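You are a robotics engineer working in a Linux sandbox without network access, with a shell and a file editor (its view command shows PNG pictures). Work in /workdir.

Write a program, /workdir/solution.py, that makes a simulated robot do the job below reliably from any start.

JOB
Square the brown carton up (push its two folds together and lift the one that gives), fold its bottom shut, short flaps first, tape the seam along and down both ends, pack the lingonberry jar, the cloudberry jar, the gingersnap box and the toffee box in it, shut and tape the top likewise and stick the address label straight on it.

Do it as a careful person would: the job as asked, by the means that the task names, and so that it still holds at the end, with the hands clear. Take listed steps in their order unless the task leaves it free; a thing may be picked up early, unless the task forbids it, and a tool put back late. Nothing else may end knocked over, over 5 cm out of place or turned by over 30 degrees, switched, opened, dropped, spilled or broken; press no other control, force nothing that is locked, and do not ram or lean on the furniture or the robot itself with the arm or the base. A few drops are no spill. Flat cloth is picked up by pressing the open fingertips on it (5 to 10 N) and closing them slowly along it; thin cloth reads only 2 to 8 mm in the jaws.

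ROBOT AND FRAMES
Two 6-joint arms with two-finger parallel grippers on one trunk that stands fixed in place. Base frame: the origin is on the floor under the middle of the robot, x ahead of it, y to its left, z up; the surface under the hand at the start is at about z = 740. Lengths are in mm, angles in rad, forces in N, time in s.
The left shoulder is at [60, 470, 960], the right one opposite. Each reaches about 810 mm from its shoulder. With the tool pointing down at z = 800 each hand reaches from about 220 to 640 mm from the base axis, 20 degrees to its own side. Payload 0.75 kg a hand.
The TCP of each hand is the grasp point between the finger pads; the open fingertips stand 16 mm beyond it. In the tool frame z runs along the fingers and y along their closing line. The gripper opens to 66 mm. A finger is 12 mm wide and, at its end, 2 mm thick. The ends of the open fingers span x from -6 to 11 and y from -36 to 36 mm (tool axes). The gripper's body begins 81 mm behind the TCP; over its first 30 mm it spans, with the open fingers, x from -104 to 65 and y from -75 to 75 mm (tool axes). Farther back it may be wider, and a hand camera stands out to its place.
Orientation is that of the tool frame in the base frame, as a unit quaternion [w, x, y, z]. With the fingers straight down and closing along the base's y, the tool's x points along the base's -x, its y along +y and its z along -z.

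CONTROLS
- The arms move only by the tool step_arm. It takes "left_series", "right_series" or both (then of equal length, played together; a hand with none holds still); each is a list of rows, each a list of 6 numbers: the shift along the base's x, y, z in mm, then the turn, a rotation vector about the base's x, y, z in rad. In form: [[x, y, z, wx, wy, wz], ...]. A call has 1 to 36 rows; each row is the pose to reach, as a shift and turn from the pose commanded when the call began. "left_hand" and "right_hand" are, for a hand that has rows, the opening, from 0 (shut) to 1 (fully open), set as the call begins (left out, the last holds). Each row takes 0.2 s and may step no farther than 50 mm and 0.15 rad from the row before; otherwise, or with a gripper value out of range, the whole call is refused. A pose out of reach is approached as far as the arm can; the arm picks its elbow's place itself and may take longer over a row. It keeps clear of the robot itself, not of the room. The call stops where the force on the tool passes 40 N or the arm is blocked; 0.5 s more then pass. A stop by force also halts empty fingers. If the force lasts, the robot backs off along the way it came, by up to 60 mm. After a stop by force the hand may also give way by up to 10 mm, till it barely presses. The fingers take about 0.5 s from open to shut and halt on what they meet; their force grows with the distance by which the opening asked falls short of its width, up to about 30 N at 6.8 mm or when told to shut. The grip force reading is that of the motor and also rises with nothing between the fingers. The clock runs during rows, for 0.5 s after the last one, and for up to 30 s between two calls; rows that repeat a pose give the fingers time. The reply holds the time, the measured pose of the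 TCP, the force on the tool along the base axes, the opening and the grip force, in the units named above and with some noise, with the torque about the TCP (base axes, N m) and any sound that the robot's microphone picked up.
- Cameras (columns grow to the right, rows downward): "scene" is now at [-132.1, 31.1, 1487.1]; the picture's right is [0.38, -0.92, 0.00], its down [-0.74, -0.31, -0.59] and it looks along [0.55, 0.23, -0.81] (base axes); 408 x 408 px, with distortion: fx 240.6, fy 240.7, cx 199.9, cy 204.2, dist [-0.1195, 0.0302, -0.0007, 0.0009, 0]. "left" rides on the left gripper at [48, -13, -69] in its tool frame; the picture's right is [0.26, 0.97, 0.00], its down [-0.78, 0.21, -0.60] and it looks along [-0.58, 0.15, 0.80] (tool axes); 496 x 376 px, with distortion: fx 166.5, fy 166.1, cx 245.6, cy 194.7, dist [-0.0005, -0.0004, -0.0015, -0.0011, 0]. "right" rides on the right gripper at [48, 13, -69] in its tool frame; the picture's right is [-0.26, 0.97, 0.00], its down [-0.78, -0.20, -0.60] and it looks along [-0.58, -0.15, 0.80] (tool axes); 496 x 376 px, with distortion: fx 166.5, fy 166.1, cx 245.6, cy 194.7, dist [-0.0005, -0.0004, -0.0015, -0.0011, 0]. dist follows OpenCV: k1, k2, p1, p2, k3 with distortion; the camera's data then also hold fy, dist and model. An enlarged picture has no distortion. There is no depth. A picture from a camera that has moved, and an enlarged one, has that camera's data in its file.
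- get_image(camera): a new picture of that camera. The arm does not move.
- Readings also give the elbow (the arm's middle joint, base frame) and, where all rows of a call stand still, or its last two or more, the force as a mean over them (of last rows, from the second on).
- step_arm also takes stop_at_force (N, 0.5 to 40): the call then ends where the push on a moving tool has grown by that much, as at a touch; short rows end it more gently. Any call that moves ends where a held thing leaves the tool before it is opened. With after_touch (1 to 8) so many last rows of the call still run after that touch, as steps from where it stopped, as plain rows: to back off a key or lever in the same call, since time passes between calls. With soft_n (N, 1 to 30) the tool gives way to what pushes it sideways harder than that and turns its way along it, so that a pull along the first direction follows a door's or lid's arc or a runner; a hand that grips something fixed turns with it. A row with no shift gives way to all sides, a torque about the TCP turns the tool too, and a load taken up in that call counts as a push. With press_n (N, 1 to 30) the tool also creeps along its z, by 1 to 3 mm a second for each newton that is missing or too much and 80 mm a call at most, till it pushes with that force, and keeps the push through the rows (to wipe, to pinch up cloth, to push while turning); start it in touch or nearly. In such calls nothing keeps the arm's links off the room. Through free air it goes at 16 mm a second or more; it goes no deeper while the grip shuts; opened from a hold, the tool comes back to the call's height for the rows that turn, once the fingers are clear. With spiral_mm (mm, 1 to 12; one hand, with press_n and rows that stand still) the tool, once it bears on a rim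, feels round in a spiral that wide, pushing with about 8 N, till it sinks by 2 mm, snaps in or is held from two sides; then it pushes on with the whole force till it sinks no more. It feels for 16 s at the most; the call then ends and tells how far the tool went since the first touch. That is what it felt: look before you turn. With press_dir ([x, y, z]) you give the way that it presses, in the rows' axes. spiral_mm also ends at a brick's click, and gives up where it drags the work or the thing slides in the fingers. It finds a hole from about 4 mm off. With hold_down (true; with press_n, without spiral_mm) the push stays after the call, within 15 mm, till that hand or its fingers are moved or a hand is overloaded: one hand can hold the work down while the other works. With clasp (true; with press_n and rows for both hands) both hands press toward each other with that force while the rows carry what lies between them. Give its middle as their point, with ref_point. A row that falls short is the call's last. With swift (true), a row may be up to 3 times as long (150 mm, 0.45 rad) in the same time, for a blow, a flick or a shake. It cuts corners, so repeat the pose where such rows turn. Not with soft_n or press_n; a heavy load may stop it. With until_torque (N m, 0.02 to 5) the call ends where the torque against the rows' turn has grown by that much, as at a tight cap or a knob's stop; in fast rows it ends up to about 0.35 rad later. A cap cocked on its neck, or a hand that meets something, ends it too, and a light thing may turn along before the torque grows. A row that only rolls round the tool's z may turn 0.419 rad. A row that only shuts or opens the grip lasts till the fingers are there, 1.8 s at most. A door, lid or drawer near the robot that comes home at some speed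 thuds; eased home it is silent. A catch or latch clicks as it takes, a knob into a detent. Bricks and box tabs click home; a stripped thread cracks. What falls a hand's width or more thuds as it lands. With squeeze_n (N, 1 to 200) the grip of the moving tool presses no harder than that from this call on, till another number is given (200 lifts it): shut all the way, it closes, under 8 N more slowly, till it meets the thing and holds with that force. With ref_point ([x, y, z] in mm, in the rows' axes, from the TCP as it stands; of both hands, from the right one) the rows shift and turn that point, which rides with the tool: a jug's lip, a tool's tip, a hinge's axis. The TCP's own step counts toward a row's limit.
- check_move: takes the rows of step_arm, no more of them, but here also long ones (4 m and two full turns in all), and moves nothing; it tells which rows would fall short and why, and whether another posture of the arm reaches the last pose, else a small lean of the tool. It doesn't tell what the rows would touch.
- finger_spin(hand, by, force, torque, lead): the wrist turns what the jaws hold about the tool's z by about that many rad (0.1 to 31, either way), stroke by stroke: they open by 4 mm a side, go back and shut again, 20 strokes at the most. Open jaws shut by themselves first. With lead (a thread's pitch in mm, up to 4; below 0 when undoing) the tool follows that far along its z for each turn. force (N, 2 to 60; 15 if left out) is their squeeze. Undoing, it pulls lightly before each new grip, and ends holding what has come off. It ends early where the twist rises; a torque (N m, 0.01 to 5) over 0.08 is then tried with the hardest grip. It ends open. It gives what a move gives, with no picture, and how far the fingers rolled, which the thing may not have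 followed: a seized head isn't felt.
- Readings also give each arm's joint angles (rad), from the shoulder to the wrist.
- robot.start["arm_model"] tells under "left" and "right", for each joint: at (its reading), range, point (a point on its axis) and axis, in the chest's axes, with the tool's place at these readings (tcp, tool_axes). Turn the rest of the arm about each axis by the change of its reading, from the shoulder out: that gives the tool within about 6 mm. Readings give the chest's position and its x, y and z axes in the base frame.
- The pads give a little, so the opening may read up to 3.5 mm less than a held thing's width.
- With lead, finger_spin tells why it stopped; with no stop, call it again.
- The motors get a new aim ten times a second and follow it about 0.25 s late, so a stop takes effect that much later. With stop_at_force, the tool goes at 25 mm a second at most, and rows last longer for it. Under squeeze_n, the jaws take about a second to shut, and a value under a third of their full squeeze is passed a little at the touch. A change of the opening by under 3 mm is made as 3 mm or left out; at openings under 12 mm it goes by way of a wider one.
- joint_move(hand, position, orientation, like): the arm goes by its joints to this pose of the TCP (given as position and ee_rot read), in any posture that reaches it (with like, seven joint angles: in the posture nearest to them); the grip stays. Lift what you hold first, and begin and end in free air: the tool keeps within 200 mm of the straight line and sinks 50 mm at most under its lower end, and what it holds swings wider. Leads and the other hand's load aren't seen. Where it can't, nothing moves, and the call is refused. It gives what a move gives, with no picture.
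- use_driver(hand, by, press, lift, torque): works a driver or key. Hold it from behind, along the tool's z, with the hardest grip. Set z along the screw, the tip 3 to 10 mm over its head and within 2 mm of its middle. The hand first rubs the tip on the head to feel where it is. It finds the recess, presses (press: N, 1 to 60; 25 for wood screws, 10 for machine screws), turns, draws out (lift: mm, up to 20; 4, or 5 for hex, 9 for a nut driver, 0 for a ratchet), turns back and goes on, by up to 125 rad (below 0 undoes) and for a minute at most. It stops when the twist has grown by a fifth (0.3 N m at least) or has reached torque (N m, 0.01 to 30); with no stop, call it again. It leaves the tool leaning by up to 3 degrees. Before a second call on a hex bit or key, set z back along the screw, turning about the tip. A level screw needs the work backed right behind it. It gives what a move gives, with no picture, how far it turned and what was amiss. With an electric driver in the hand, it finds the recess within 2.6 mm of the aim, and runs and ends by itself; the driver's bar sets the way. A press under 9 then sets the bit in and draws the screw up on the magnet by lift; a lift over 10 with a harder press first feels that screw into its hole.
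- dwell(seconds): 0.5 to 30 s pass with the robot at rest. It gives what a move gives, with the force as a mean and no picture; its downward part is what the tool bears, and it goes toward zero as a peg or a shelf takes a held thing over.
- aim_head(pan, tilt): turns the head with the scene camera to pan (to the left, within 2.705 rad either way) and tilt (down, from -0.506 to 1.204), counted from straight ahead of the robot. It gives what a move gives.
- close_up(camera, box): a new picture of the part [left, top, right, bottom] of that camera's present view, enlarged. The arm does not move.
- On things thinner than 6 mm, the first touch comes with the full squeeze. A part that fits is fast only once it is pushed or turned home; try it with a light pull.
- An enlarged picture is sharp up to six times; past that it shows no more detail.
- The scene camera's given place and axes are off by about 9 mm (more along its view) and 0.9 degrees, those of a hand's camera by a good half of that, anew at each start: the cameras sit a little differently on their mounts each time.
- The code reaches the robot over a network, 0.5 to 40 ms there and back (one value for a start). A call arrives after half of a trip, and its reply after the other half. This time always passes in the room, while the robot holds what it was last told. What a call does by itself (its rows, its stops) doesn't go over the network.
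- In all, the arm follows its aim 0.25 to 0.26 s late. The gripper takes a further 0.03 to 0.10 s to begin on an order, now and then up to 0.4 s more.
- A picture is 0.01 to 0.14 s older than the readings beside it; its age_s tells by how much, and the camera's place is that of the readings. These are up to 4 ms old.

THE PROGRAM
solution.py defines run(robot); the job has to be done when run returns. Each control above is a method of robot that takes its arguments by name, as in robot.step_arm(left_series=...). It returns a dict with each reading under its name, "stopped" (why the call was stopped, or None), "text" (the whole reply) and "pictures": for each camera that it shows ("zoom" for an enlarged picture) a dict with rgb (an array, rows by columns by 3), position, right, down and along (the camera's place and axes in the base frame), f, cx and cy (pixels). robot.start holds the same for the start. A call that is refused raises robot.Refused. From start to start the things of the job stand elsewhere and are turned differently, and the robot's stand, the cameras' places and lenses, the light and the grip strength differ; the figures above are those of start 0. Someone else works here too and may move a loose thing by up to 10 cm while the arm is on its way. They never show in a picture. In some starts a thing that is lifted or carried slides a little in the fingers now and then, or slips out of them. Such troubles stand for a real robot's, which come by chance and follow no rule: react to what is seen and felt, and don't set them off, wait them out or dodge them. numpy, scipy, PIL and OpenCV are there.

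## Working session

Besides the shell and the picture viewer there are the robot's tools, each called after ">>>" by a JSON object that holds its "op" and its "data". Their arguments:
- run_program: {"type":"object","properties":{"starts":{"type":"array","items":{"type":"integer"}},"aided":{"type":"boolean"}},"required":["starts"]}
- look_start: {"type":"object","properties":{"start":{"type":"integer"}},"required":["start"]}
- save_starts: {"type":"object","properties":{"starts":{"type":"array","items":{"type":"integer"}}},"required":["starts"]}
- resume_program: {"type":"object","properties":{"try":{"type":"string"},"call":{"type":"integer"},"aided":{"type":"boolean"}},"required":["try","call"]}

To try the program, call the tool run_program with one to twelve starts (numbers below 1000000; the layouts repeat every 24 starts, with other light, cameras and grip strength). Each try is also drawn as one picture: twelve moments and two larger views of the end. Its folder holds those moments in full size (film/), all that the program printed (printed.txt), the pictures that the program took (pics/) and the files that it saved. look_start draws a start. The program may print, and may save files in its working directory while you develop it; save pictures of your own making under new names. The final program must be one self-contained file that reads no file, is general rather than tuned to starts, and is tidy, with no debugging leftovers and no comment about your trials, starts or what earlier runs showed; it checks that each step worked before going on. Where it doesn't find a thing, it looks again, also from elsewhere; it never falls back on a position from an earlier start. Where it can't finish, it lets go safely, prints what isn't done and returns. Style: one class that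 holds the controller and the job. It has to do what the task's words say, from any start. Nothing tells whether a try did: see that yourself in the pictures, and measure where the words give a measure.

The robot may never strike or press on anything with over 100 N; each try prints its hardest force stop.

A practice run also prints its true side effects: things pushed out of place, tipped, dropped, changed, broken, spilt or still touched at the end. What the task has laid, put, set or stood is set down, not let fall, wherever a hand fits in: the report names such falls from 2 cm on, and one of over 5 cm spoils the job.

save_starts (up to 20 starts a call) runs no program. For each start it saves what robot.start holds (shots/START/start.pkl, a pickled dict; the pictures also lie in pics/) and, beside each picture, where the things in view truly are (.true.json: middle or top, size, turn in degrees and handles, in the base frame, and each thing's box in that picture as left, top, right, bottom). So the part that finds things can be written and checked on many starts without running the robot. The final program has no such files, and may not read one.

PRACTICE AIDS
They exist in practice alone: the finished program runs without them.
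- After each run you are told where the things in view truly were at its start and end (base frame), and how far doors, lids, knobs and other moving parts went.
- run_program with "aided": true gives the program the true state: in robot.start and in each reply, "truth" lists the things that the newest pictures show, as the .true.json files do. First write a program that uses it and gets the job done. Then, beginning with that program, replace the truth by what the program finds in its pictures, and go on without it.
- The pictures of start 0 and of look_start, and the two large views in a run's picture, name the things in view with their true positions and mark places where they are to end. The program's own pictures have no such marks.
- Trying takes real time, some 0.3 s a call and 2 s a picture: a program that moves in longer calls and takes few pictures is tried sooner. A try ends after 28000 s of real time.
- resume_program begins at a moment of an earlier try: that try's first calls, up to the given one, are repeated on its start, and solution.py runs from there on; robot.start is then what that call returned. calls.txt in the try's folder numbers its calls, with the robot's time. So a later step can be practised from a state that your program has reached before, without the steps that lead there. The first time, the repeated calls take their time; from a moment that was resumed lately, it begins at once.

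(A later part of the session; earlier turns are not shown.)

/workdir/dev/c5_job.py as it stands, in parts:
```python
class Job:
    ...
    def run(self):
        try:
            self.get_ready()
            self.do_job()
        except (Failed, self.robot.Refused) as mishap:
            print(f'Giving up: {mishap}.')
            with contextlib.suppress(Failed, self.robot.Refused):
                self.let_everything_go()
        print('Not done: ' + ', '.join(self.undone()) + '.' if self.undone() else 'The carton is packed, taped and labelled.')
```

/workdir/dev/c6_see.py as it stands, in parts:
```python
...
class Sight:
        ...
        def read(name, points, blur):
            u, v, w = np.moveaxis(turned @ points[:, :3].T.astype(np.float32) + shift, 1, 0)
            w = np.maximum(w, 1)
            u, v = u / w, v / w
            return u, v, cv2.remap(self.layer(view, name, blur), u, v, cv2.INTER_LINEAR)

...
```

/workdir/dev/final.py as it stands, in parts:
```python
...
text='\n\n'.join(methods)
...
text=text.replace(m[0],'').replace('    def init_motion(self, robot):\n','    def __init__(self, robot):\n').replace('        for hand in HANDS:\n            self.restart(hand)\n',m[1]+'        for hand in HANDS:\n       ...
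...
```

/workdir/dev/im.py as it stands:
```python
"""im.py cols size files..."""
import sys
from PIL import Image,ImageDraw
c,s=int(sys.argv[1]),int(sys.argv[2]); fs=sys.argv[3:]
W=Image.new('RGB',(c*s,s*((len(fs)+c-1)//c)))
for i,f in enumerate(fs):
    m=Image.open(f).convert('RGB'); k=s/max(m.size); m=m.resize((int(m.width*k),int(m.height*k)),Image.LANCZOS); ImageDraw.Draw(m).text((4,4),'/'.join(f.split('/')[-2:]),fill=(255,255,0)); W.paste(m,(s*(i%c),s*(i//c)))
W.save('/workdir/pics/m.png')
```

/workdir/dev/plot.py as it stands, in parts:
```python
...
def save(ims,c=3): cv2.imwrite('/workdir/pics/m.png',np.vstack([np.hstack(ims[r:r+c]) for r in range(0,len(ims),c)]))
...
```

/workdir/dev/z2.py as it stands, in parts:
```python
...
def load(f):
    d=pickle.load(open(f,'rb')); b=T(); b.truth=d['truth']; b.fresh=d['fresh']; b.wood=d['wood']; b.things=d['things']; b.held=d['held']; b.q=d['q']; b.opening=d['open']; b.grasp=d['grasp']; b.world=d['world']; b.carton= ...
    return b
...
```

```bash
cd /workdir; python3 - <<'EOF'
import glob,json,numpy as np,os
from PIL import Image,ImageDraw
S=[300,301,302,303,305,306,307,308,309,310,311]
W=Image.new('RGB',(6*320,6*260))
for i,s in enumerate(S):
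    d=f'runs/141_start{s}/pics/'
    fs=sorted(f for f in os.listdir(d) if f.endswith('png'))
    hand=[f for f in fs if 'zoom' not in f and 'scene' not in f]
    J={f:json.load(open(d+f[:-4]+'.json')) for f in hand}
    top=hand[-1]; a=J[top]
    bot=[f for f in hand[:-8] if 'right' in f and abs(J[f]['along'][2]-a['along'][2])<0.04 and 45<J[f]['position'][2]-a['position'][2]<100 and np.linalg.norm(np.subtract(J[f]['position'],a['position'])[:2])<160 and int(f[:3])>150]
    k=fs.index(hand[-9]); z=[f for f in fs[k:] if 'zoom' in f][2]
    print(s,top,bot,z)
    for r,f in enumerate([bot[0] if bot else None,top,z]):
        if f is None: continue
        m=Image.open(d+f).convert('RGB')
        if r<2: m=m.crop((128,20,368,215))
        m=m.resize((320,260),Image.LANCZOS); ImageDraw.Draw(m).text((4,4),f'{s} {f}',fill=(255,255,0))
        W.paste(m,(320*(i%6),260*(r+3*(i//6))))
W.save('pics/m.png')
EOF
```

```text
300 741_right.png ['324_right.png', '409_right.png'] 640_zoom.png
301 696_right.png ['278_right.png'] 593_zoom.png
302 622_right.png ['268_right.png'] 522_zoom.png
303 575_right.png ['254_right.png'] 474_zoom.png
305 688_right.png ['256_right.png'] 619_zoom.png
306 598_right.png [] 581_zoom.png
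307 690_right.png ['294_right.png'] 580_zoom.png
308 581_right.png ['259_right.png'] 478_zoom.png
309 589_right.png ['273_right.png'] 484_zoom.png
310 596_right.png ['265_right.png'] 490_zoom.png
311 611_right.png ['272_right.png'] 505_zoom.png
```

View /workdir/pics/m.png

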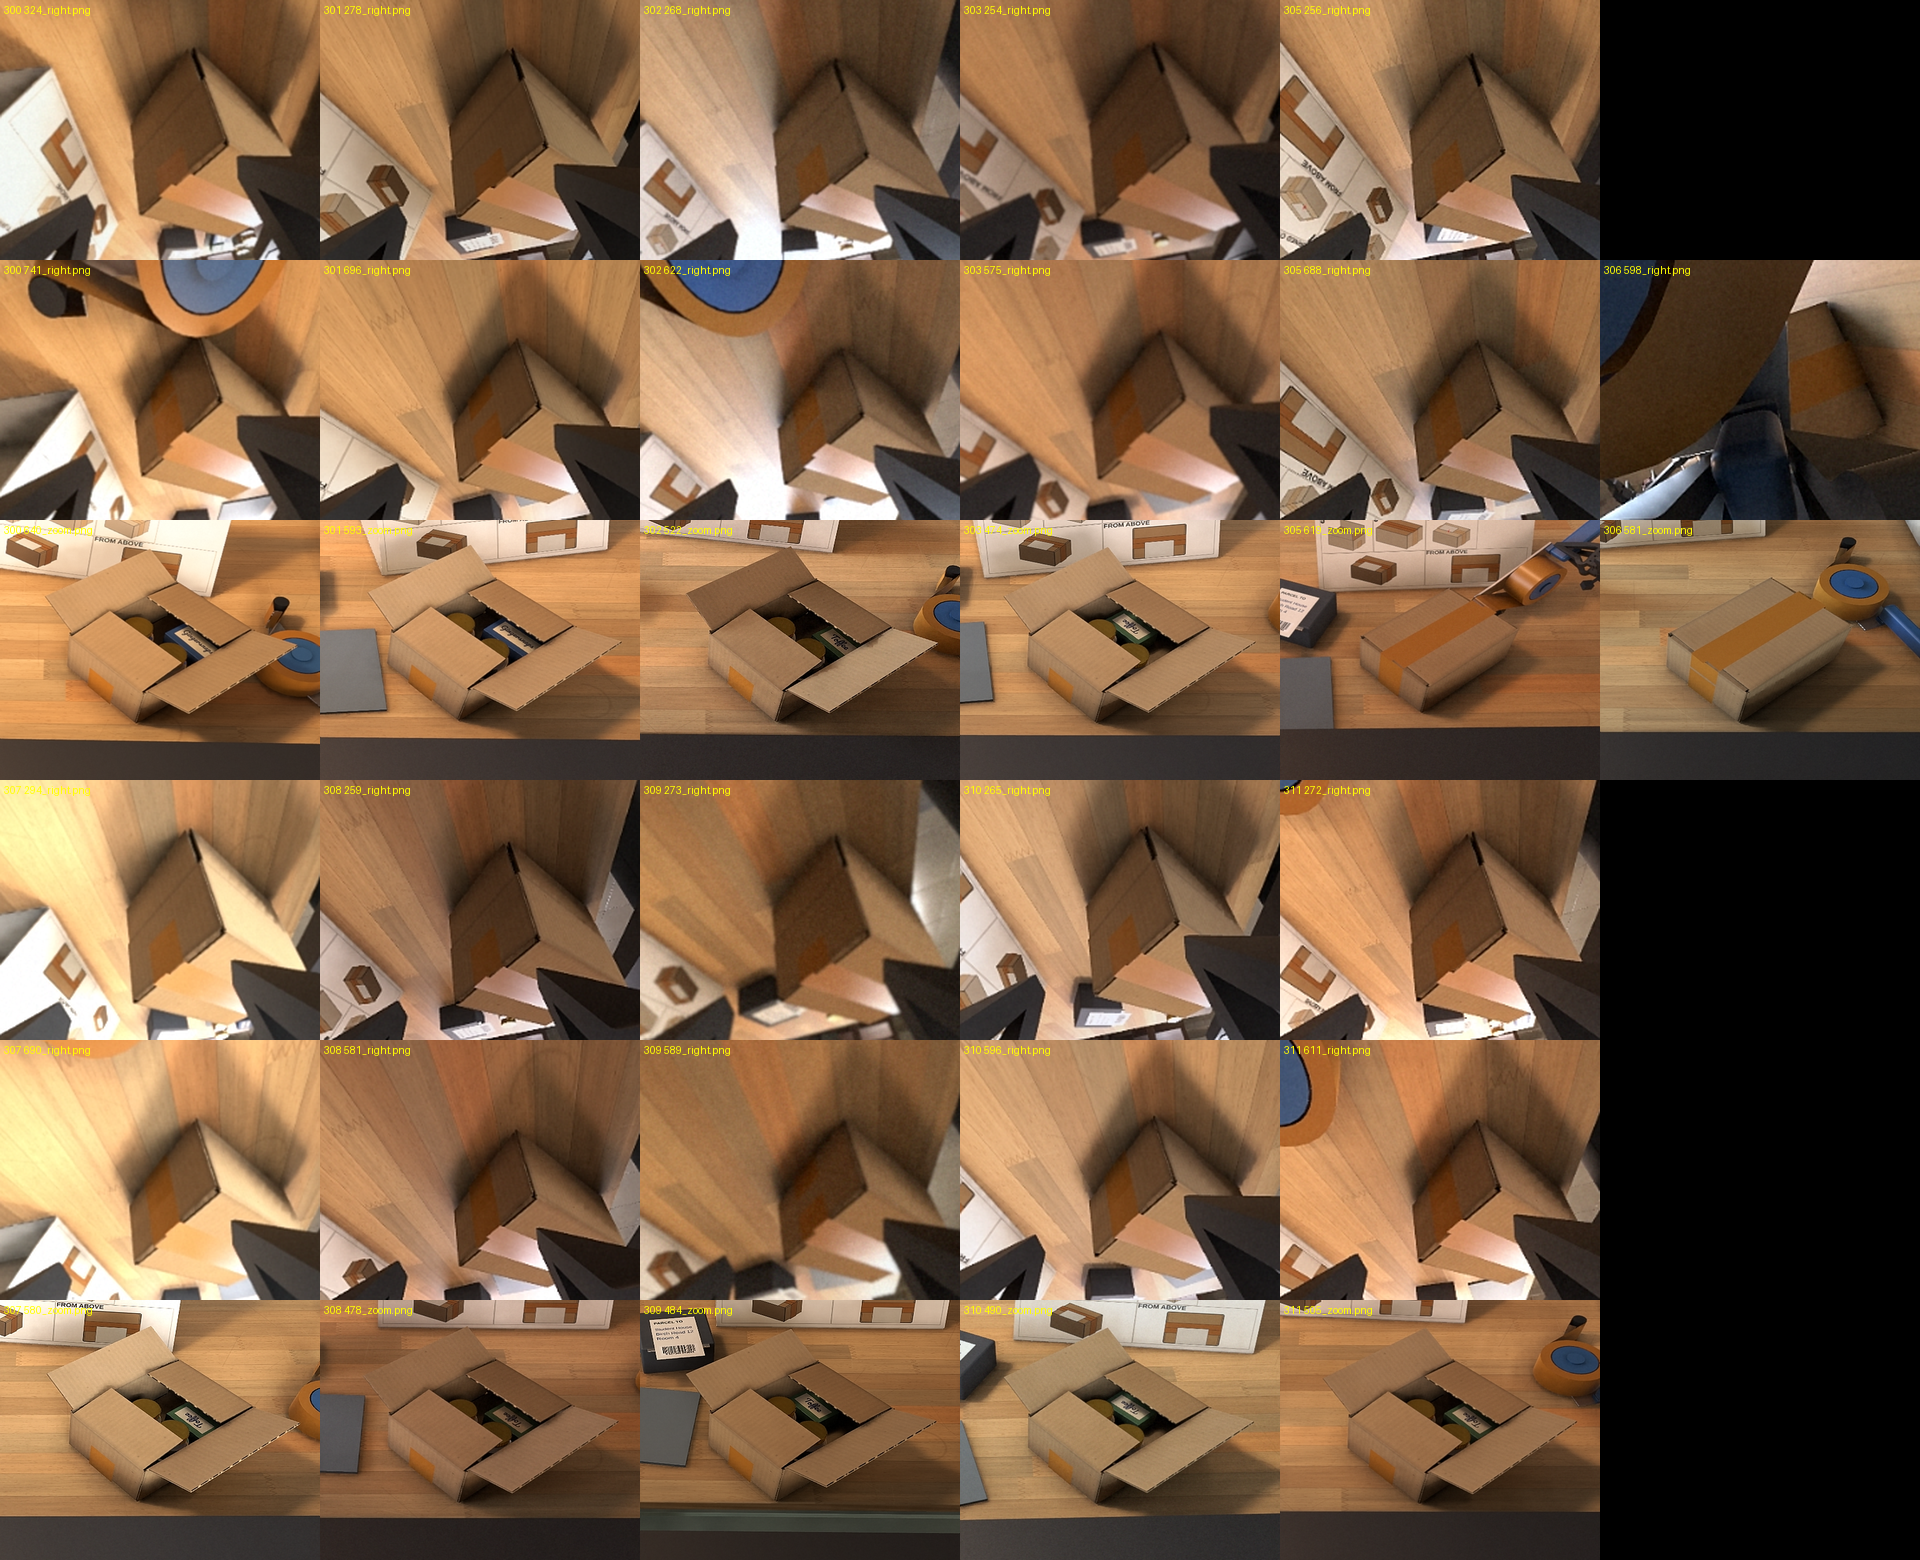

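```bash
cd /workdir; python3 - <<'EOF'
import glob,json,numpy as np,os
from PIL import Image,ImageDraw
S=[300,301,302,303,305,306,307,308,309,310,311]
W=Image.new('RGB',(5*380,3*330)); cells=[]
for s in S:
    d=f'runs/141_start{s}/pics/'
    fs=sorted(f for f in os.listdir(d) if f.endswith('png'))
    # last enlarged picture in which both boxes' colours and much open carton show: pick by blue+green box pixels near the middle
    best=None
    for f in fs:
        if 'zoom' not in f or int(f[:3])<400: continue
        a=np.asarray(Image.open(d+f).convert('RGB')).astype(int); h,w=a.shape[:2]; c=a[h//3:2*h//3+20,w//3:2*w//3+40]
        green=((c[...,1]>c[...,0]+8)&(c[...,1]>c[...,2]+5)).sum(); blue=((c[...,2]>c[...,0]+12)).sum(); lid=((abs(c[...,0]-1.35*c[...,1])<14)&(c[...,2]<0.35*c[...,1])&(c[...,1]>35)).sum()
        if min(green,blue)>60: best=f
    cells.append((s,d,best))
d='runs/141_start306/pics/'
fs=sorted(f for f in os.listdir(d) if f.endswith('_right.png'))
for f in fs:
    j=json.load(open(d+f[:-4]+'.json'))
    if int(f[:3])>180 and (int(f[:3])<300 or int(f[:3])>540): print(f,j['position'],j['along'])
print(json.load(open('runs/141_start302/pics/622_right.json')))
print([(s,b) for s,_,b in cells])
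for i,(s,d,f) in enumerate(cells):
    if f is None: continue
    m=Image.open(d+f).convert('RGB'); w,h=m.size; m=m.crop((w//6,h//5,w-w//8,h-h//6)).resize((380,330),Image.LANCZOS); ImageDraw.Draw(m).text((4,4),f'{s} {f}',fill=(255,255,0)); W.paste(m,(380*(i%5),330*(i//5)))
W.save('pics/m.png')
EOF
```

```text
190_right.png [485.1, -343.3, 913.6] [0.9927, 0.0242, 0.1177]
224_right.png [146.7, 52.4, 942.9] [0.2443, 0.9359, 0.2538]
236_right.png [149.2, 51.0, 1079.5] [0.2767, 0.886, 0.3722]
246_right.png [509.8, -436.8, 945.2] [-0.681, 0.7157, -0.1553]
259_right.png [419.4, -370.8, 1065.3] [0.1279, 0.908, -0.3991]
552_right.png [168.8, 5.9, 887.9] [0.2889, 0.954, 0.0801]
563_right.png [158.1, -4.9, 1019.0] [0.2815, 0.8965, 0.3422]
571_right.png [507.7, -427.6, 952.9] [-0.7082, 0.677, -0.2002]
584_right.png [401.5, -435.3, 997.4] [0.1821, 0.9014, -0.3929]
588_right.png [483.5, -367.8, 903.7] [-0.5988, -0.0942, -0.7952]
590_right.png [483.8, -368.8, 870.0] [-0.5995, -0.0944, -0.7948]
596_right.png [504.5, -414.1, 941.6] [-0.7996, 0.571, -0.1856]
598_right.png [506.6, -438.9, 941.7] [-0.6261, 0.7599, -0.1749]
{'position': [396.5, -433.0, 992.6], 'right': [-0.9557, 0.2755, 0.1038], 'down': [0.2081, 0.383, 0.9], 'along': [0.2082, 0.8817, -0.4233], 'f': 166.5, 'cx': 245.6, 'cy': 194.7, 'fy': 166.1, 'dist': [-0.0005, -0.0004, -0.0015, -0.0011, 0], 'model': 'radial', 'age_s': 0.033}
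[(300, '547_zoom.png'), (301, '493_zoom.png'), (302, None), (303, '418_zoom.png'), (305, None), (306, '460_zoom.png'), (307, '569_zoom.png'), (308, None), (309, None), (310, '602_zoom.png'), (311, '486_zoom.png')]
```

View /workdir/pics/m.png

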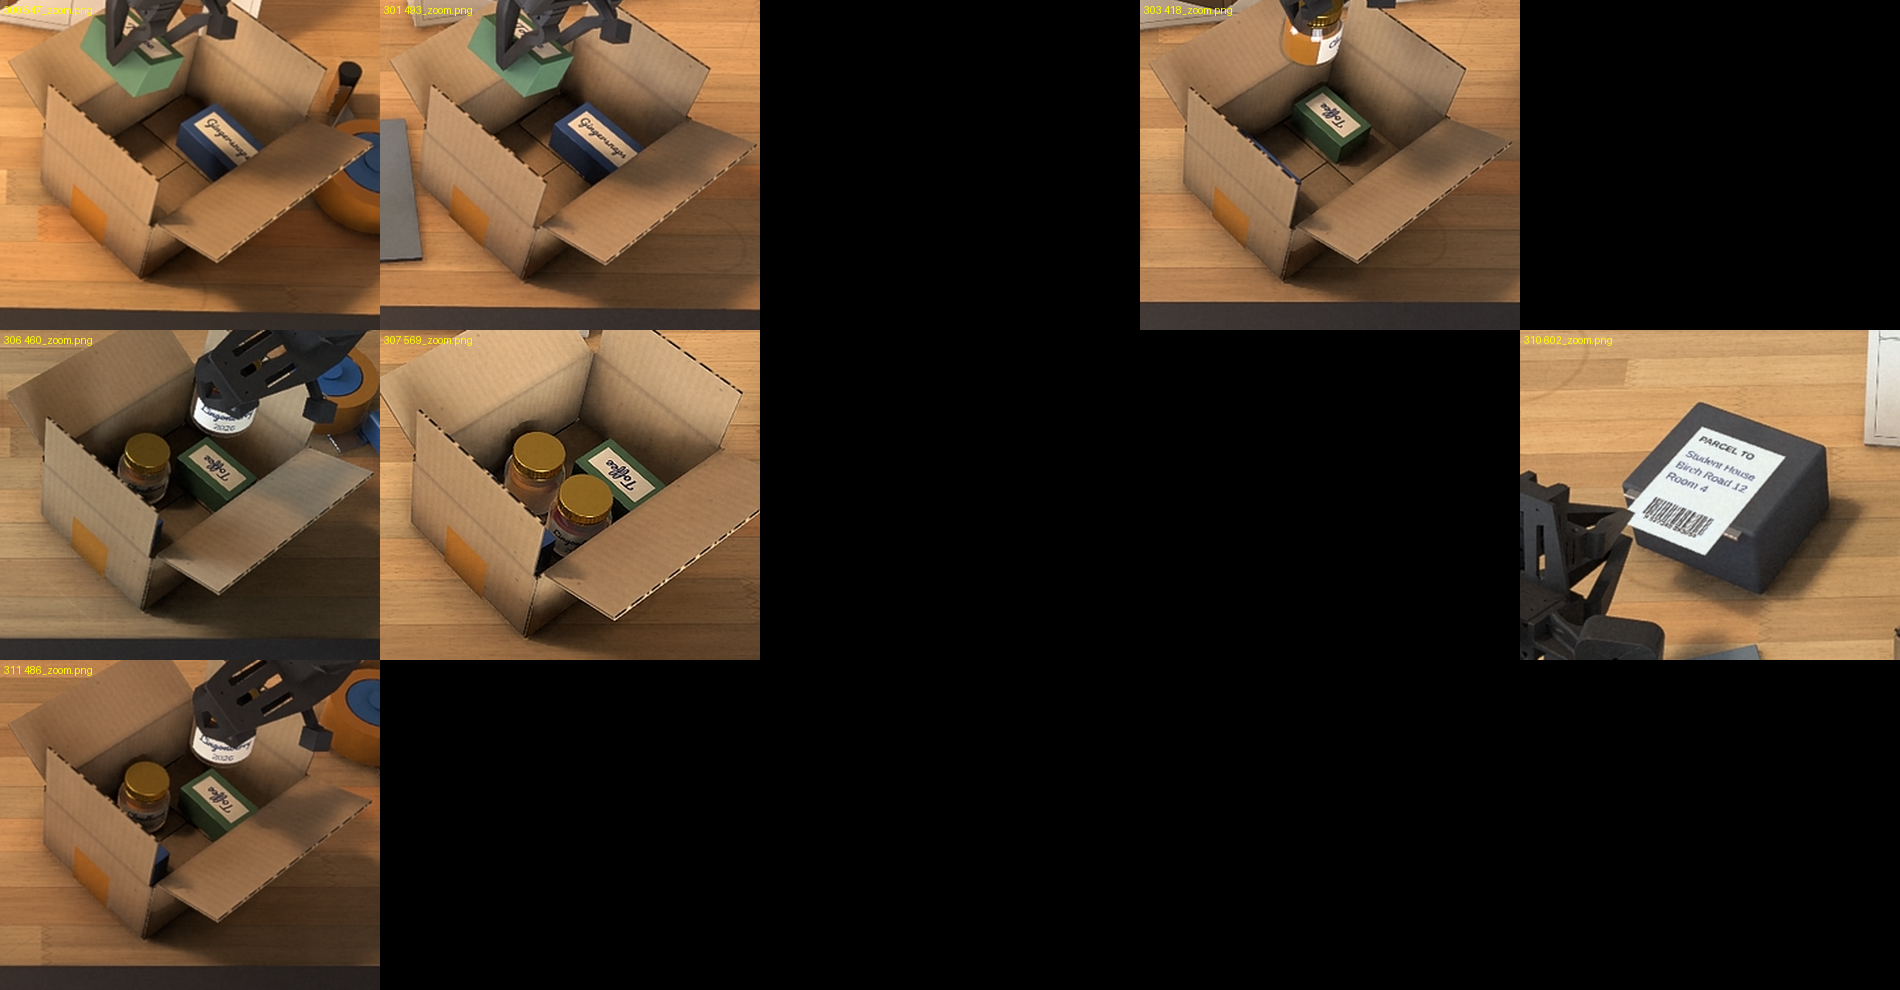

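```bash
cd /workdir; cat > dev/verify.py <<'EOF'
"""verify.py RUN: per start the far end of the bottom, the far end of the top, the contents, the end"""
import glob,json,numpy as np,os,sys
from PIL import Image,ImageDraw
D=[d for d in sorted(glob.glob(f'/workdir/runs/{sys.argv[1]}_start*')) if 'packed, taped' in open(d+'/printed.txt').read()]
rows=sys.argv[2].split(',') if len(sys.argv)>2 else ['bot','top','in','end']
w,h=320,250; W=Image.new('RGB',(6*w,len(rows)*h*((len(D)+5)//6)))
for i,d in enumerate(D):
    d+='/pics/'; fs=sorted(f for f in os.listdir(d) if f.endswith('png'))
    hand=[f for f in fs if 'zoom' not in f and 'scene' not in f and int(f[:3])>120]
    J={f:json.load(open(d+f[:-4]+'.json')) for f in hand}
    ends=[f for f in hand if 'right' in f and -0.47<J[f]['along'][2]<-0.34 and J[f]['along'][1]>0.6 and J[f]['position'][1]<-300]
    bot=[f for f in ends if J[f]['position'][2]>1035]; top=[f for f in ends if J[f]['position'][2]<1035]
    first=next(f for f in hand if int(f[:3])>int(bot[0][:3])+60 and 'right' in f and J[f]['along'][2]>0.02 and J[f]['along'][0]>0.8)
    ins=[f for f in hand if f<first and J[f]['position'][2]>935 and np.linalg.norm(np.subtract(J[f]['position'],(350,-130,0))[:2])<190]
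    pick={'bot':bot[0],'top':top[-1],'in':ins[-1],'end':[f for f in fs if 'zoom' in f][-1]}
    pick['in2']=[f for f in fs if f>ins[-1] and 'zoom' in f][0]
    print(d[-9:-6],bot,top,ins[-1])
    for r,k in enumerate(rows):
        m=Image.open(d+pick[k]).convert('RGB')
        if k in('bot','top'): m=m.crop((128,20,368,215))
        if k=='in': m=m.crop((108,0,388,230))
        if k in('in2','end'): a,b=m.size; m=m.crop((a//8,b//6,a-a//8,b-b//6))
        m=m.resize((w,h),Image.LANCZOS); ImageDraw.Draw(m).text((4,4),f'{d[-9:-6]} {pick[k]}',fill=(255,255,0)); W.paste(m,(w*(i%6),h*(r+len(rows)*(i//6))))
W.save('/workdir/pics/m.png')
EOF
python3 dev/verify.py 141 in,in2; cp pics/m.png pics/m2.png; python3 dev/im.py 4 400 runs/141_start306/pics/259_right.png runs/141_start306/pics/584_right.png runs/141_start305/pics/6[0-8][0-9]_right.png
```

```text
300 ['324_right.png', '409_right.png'] ['741_right.png'] 627_right.png
301 ['278_right.png'] ['696_right.png'] 581_right.png
302 ['268_right.png'] ['622_right.png'] 509_right.png
303 ['254_right.png'] ['575_right.png'] 461_right.png
305 ['256_right.png'] ['600_right.png', '688_right.png'] 481_right.png
306 ['259_right.png'] ['584_right.png'] 467_right.png
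307 ['294_right.png'] ['690_right.png'] 567_right.png
308 ['259_right.png'] ['581_right.png'] 465_right.png
Traceback (most recent call last):
  File "/workdir/dev/verify.py", line 15, in <module>
    pick={'bot':bot[0],'top':top[-1],'in':ins[-1],'end':[f for f in fs if 'zoom' in f][-1]}
                             ~~~^^^^
IndexError: list index out of range
```

View /workdir/pics/m2.png

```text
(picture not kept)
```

View /workdir/pics/m.png

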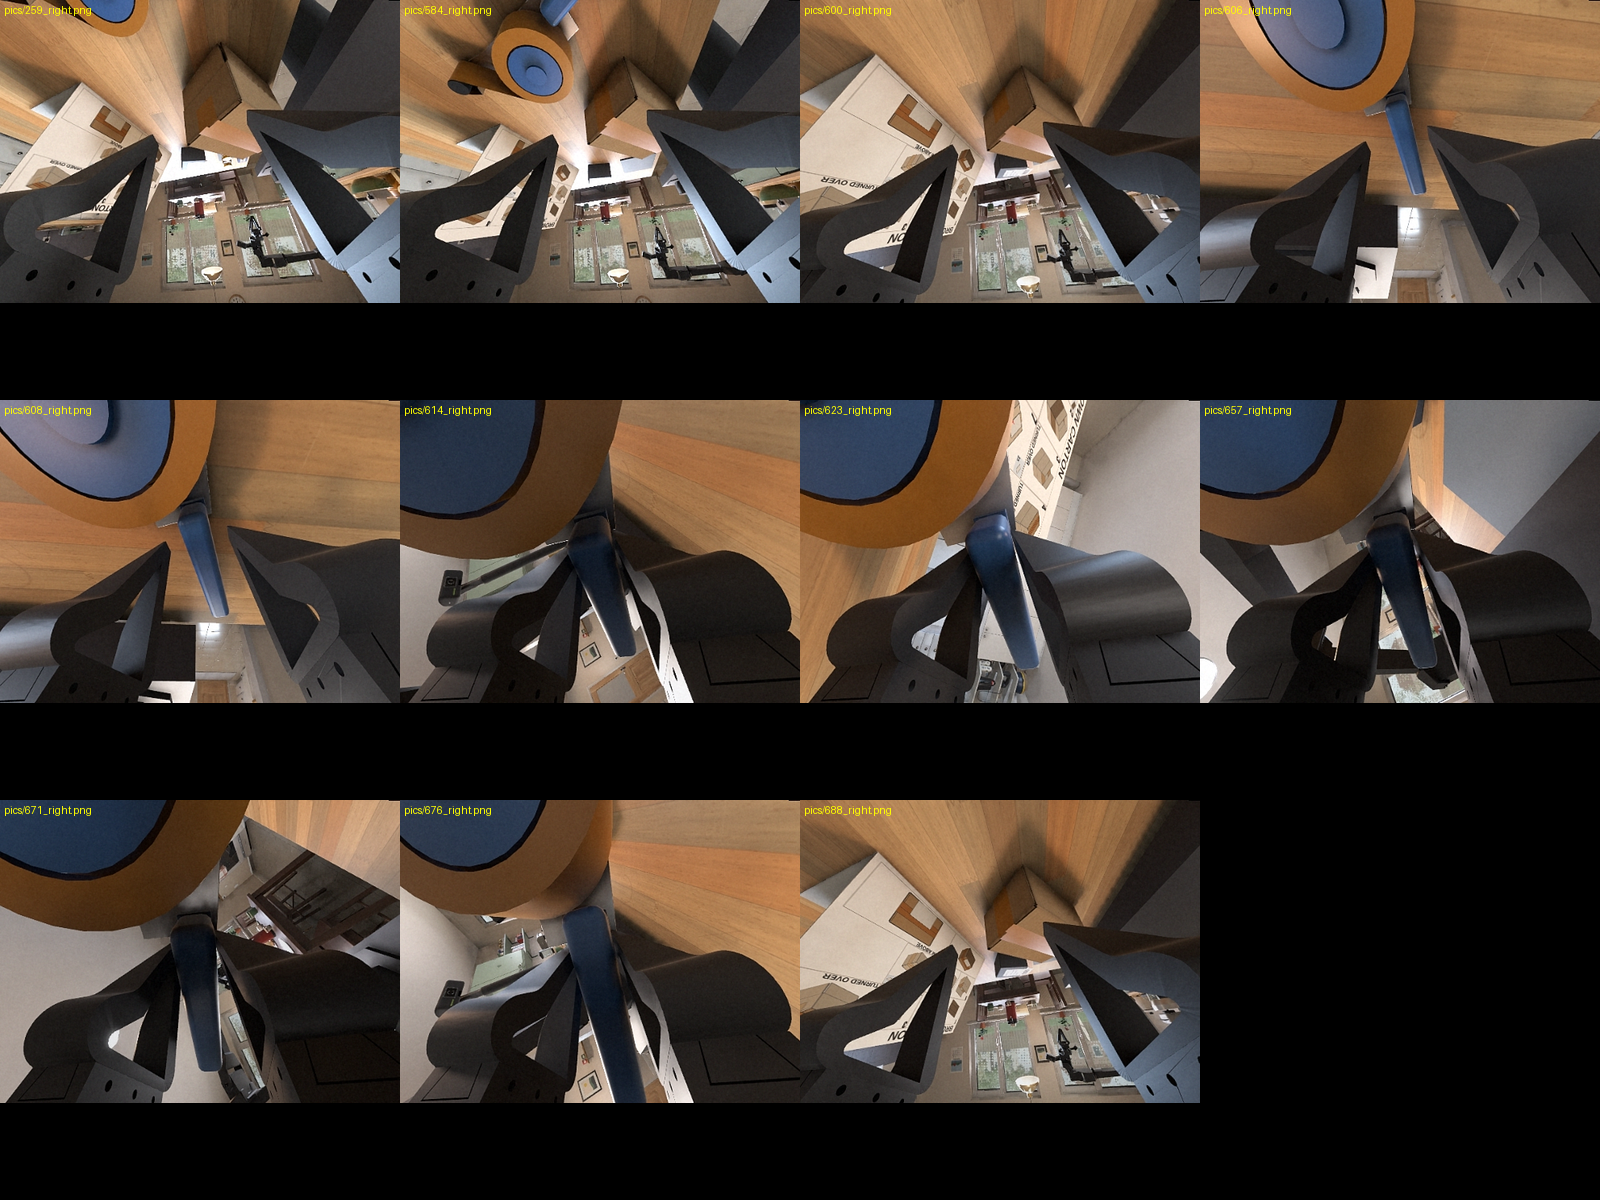

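```bash
cd /workdir; sed -i "s/-0.47<J\[f\]\['along'\]\[2\]<-0.34/-0.52<J[f]['along'][2]<-0.3/" dev/verify.py; python3 dev/verify.py 141 in,in2
```

```text
300 ['324_right.png', '409_right.png'] ['741_right.png'] 627_right.png
301 ['278_right.png'] ['696_right.png'] 581_right.png
302 ['268_right.png'] ['622_right.png'] 509_right.png
303 ['254_right.png'] ['575_right.png'] 461_right.png
305 ['256_right.png'] ['600_right.png', '688_right.png'] 481_right.png
306 ['259_right.png'] ['584_right.png'] 467_right.png
307 ['294_right.png'] ['690_right.png'] 567_right.png
308 ['259_right.png'] ['581_right.png'] 465_right.png
309 ['273_right.png'] ['589_right.png'] 472_right.png
310 ['265_right.png'] ['596_right.png'] 478_right.png
311 ['272_right.png'] ['611_right.png'] 493_right.png
```

View /workdir/pics/m.png

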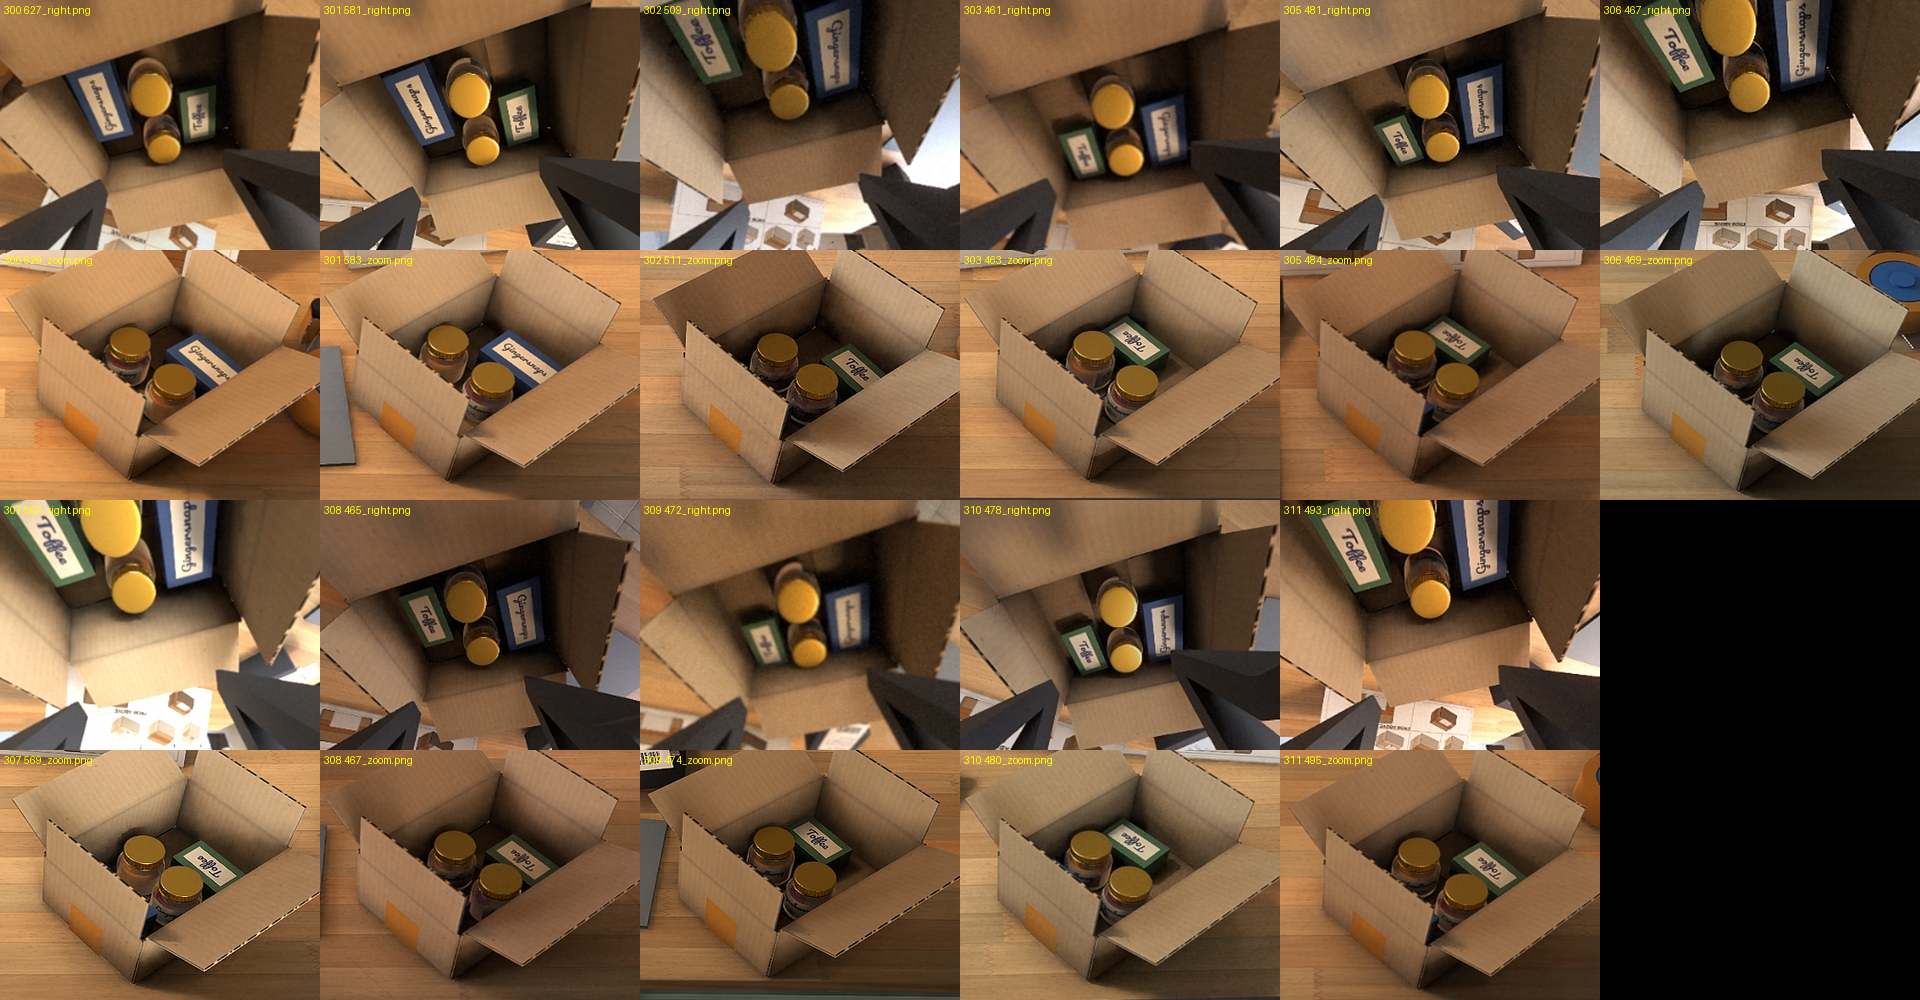

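```bash
cd /workdir; ls runs/141_start304/pics | grep png | tail -32 | tr '\n' ' '; python3 dev/im.py 4 450 $(ls runs/141_start304/pics/*zoom.png | tail -34 | head -14 | tail -12)
```

```text
111_zoom.png 114_zoom.png 128_zoom.png 131_zoom.png 163_zoom.png 171_zoom.png 173_zoom.png 188_zoom.png 190_zoom.png 222_zoom.png 228_zoom.png 236_zoom.png 237_zoom.png 238_zoom.png 239_zoom.png 240_zoom.png 241_zoom.png 242_zoom.png 251_zoom.png 252_zoom.png 253_zoom.png 254_zoom.png 255_zoom.png 256_zoom.png 257_zoom.png 265_zoom.png 266_zoom.png 267_zoom.png 268_zoom.png 269_zoom.png 270_zoom.png 271_zoom.png 
```

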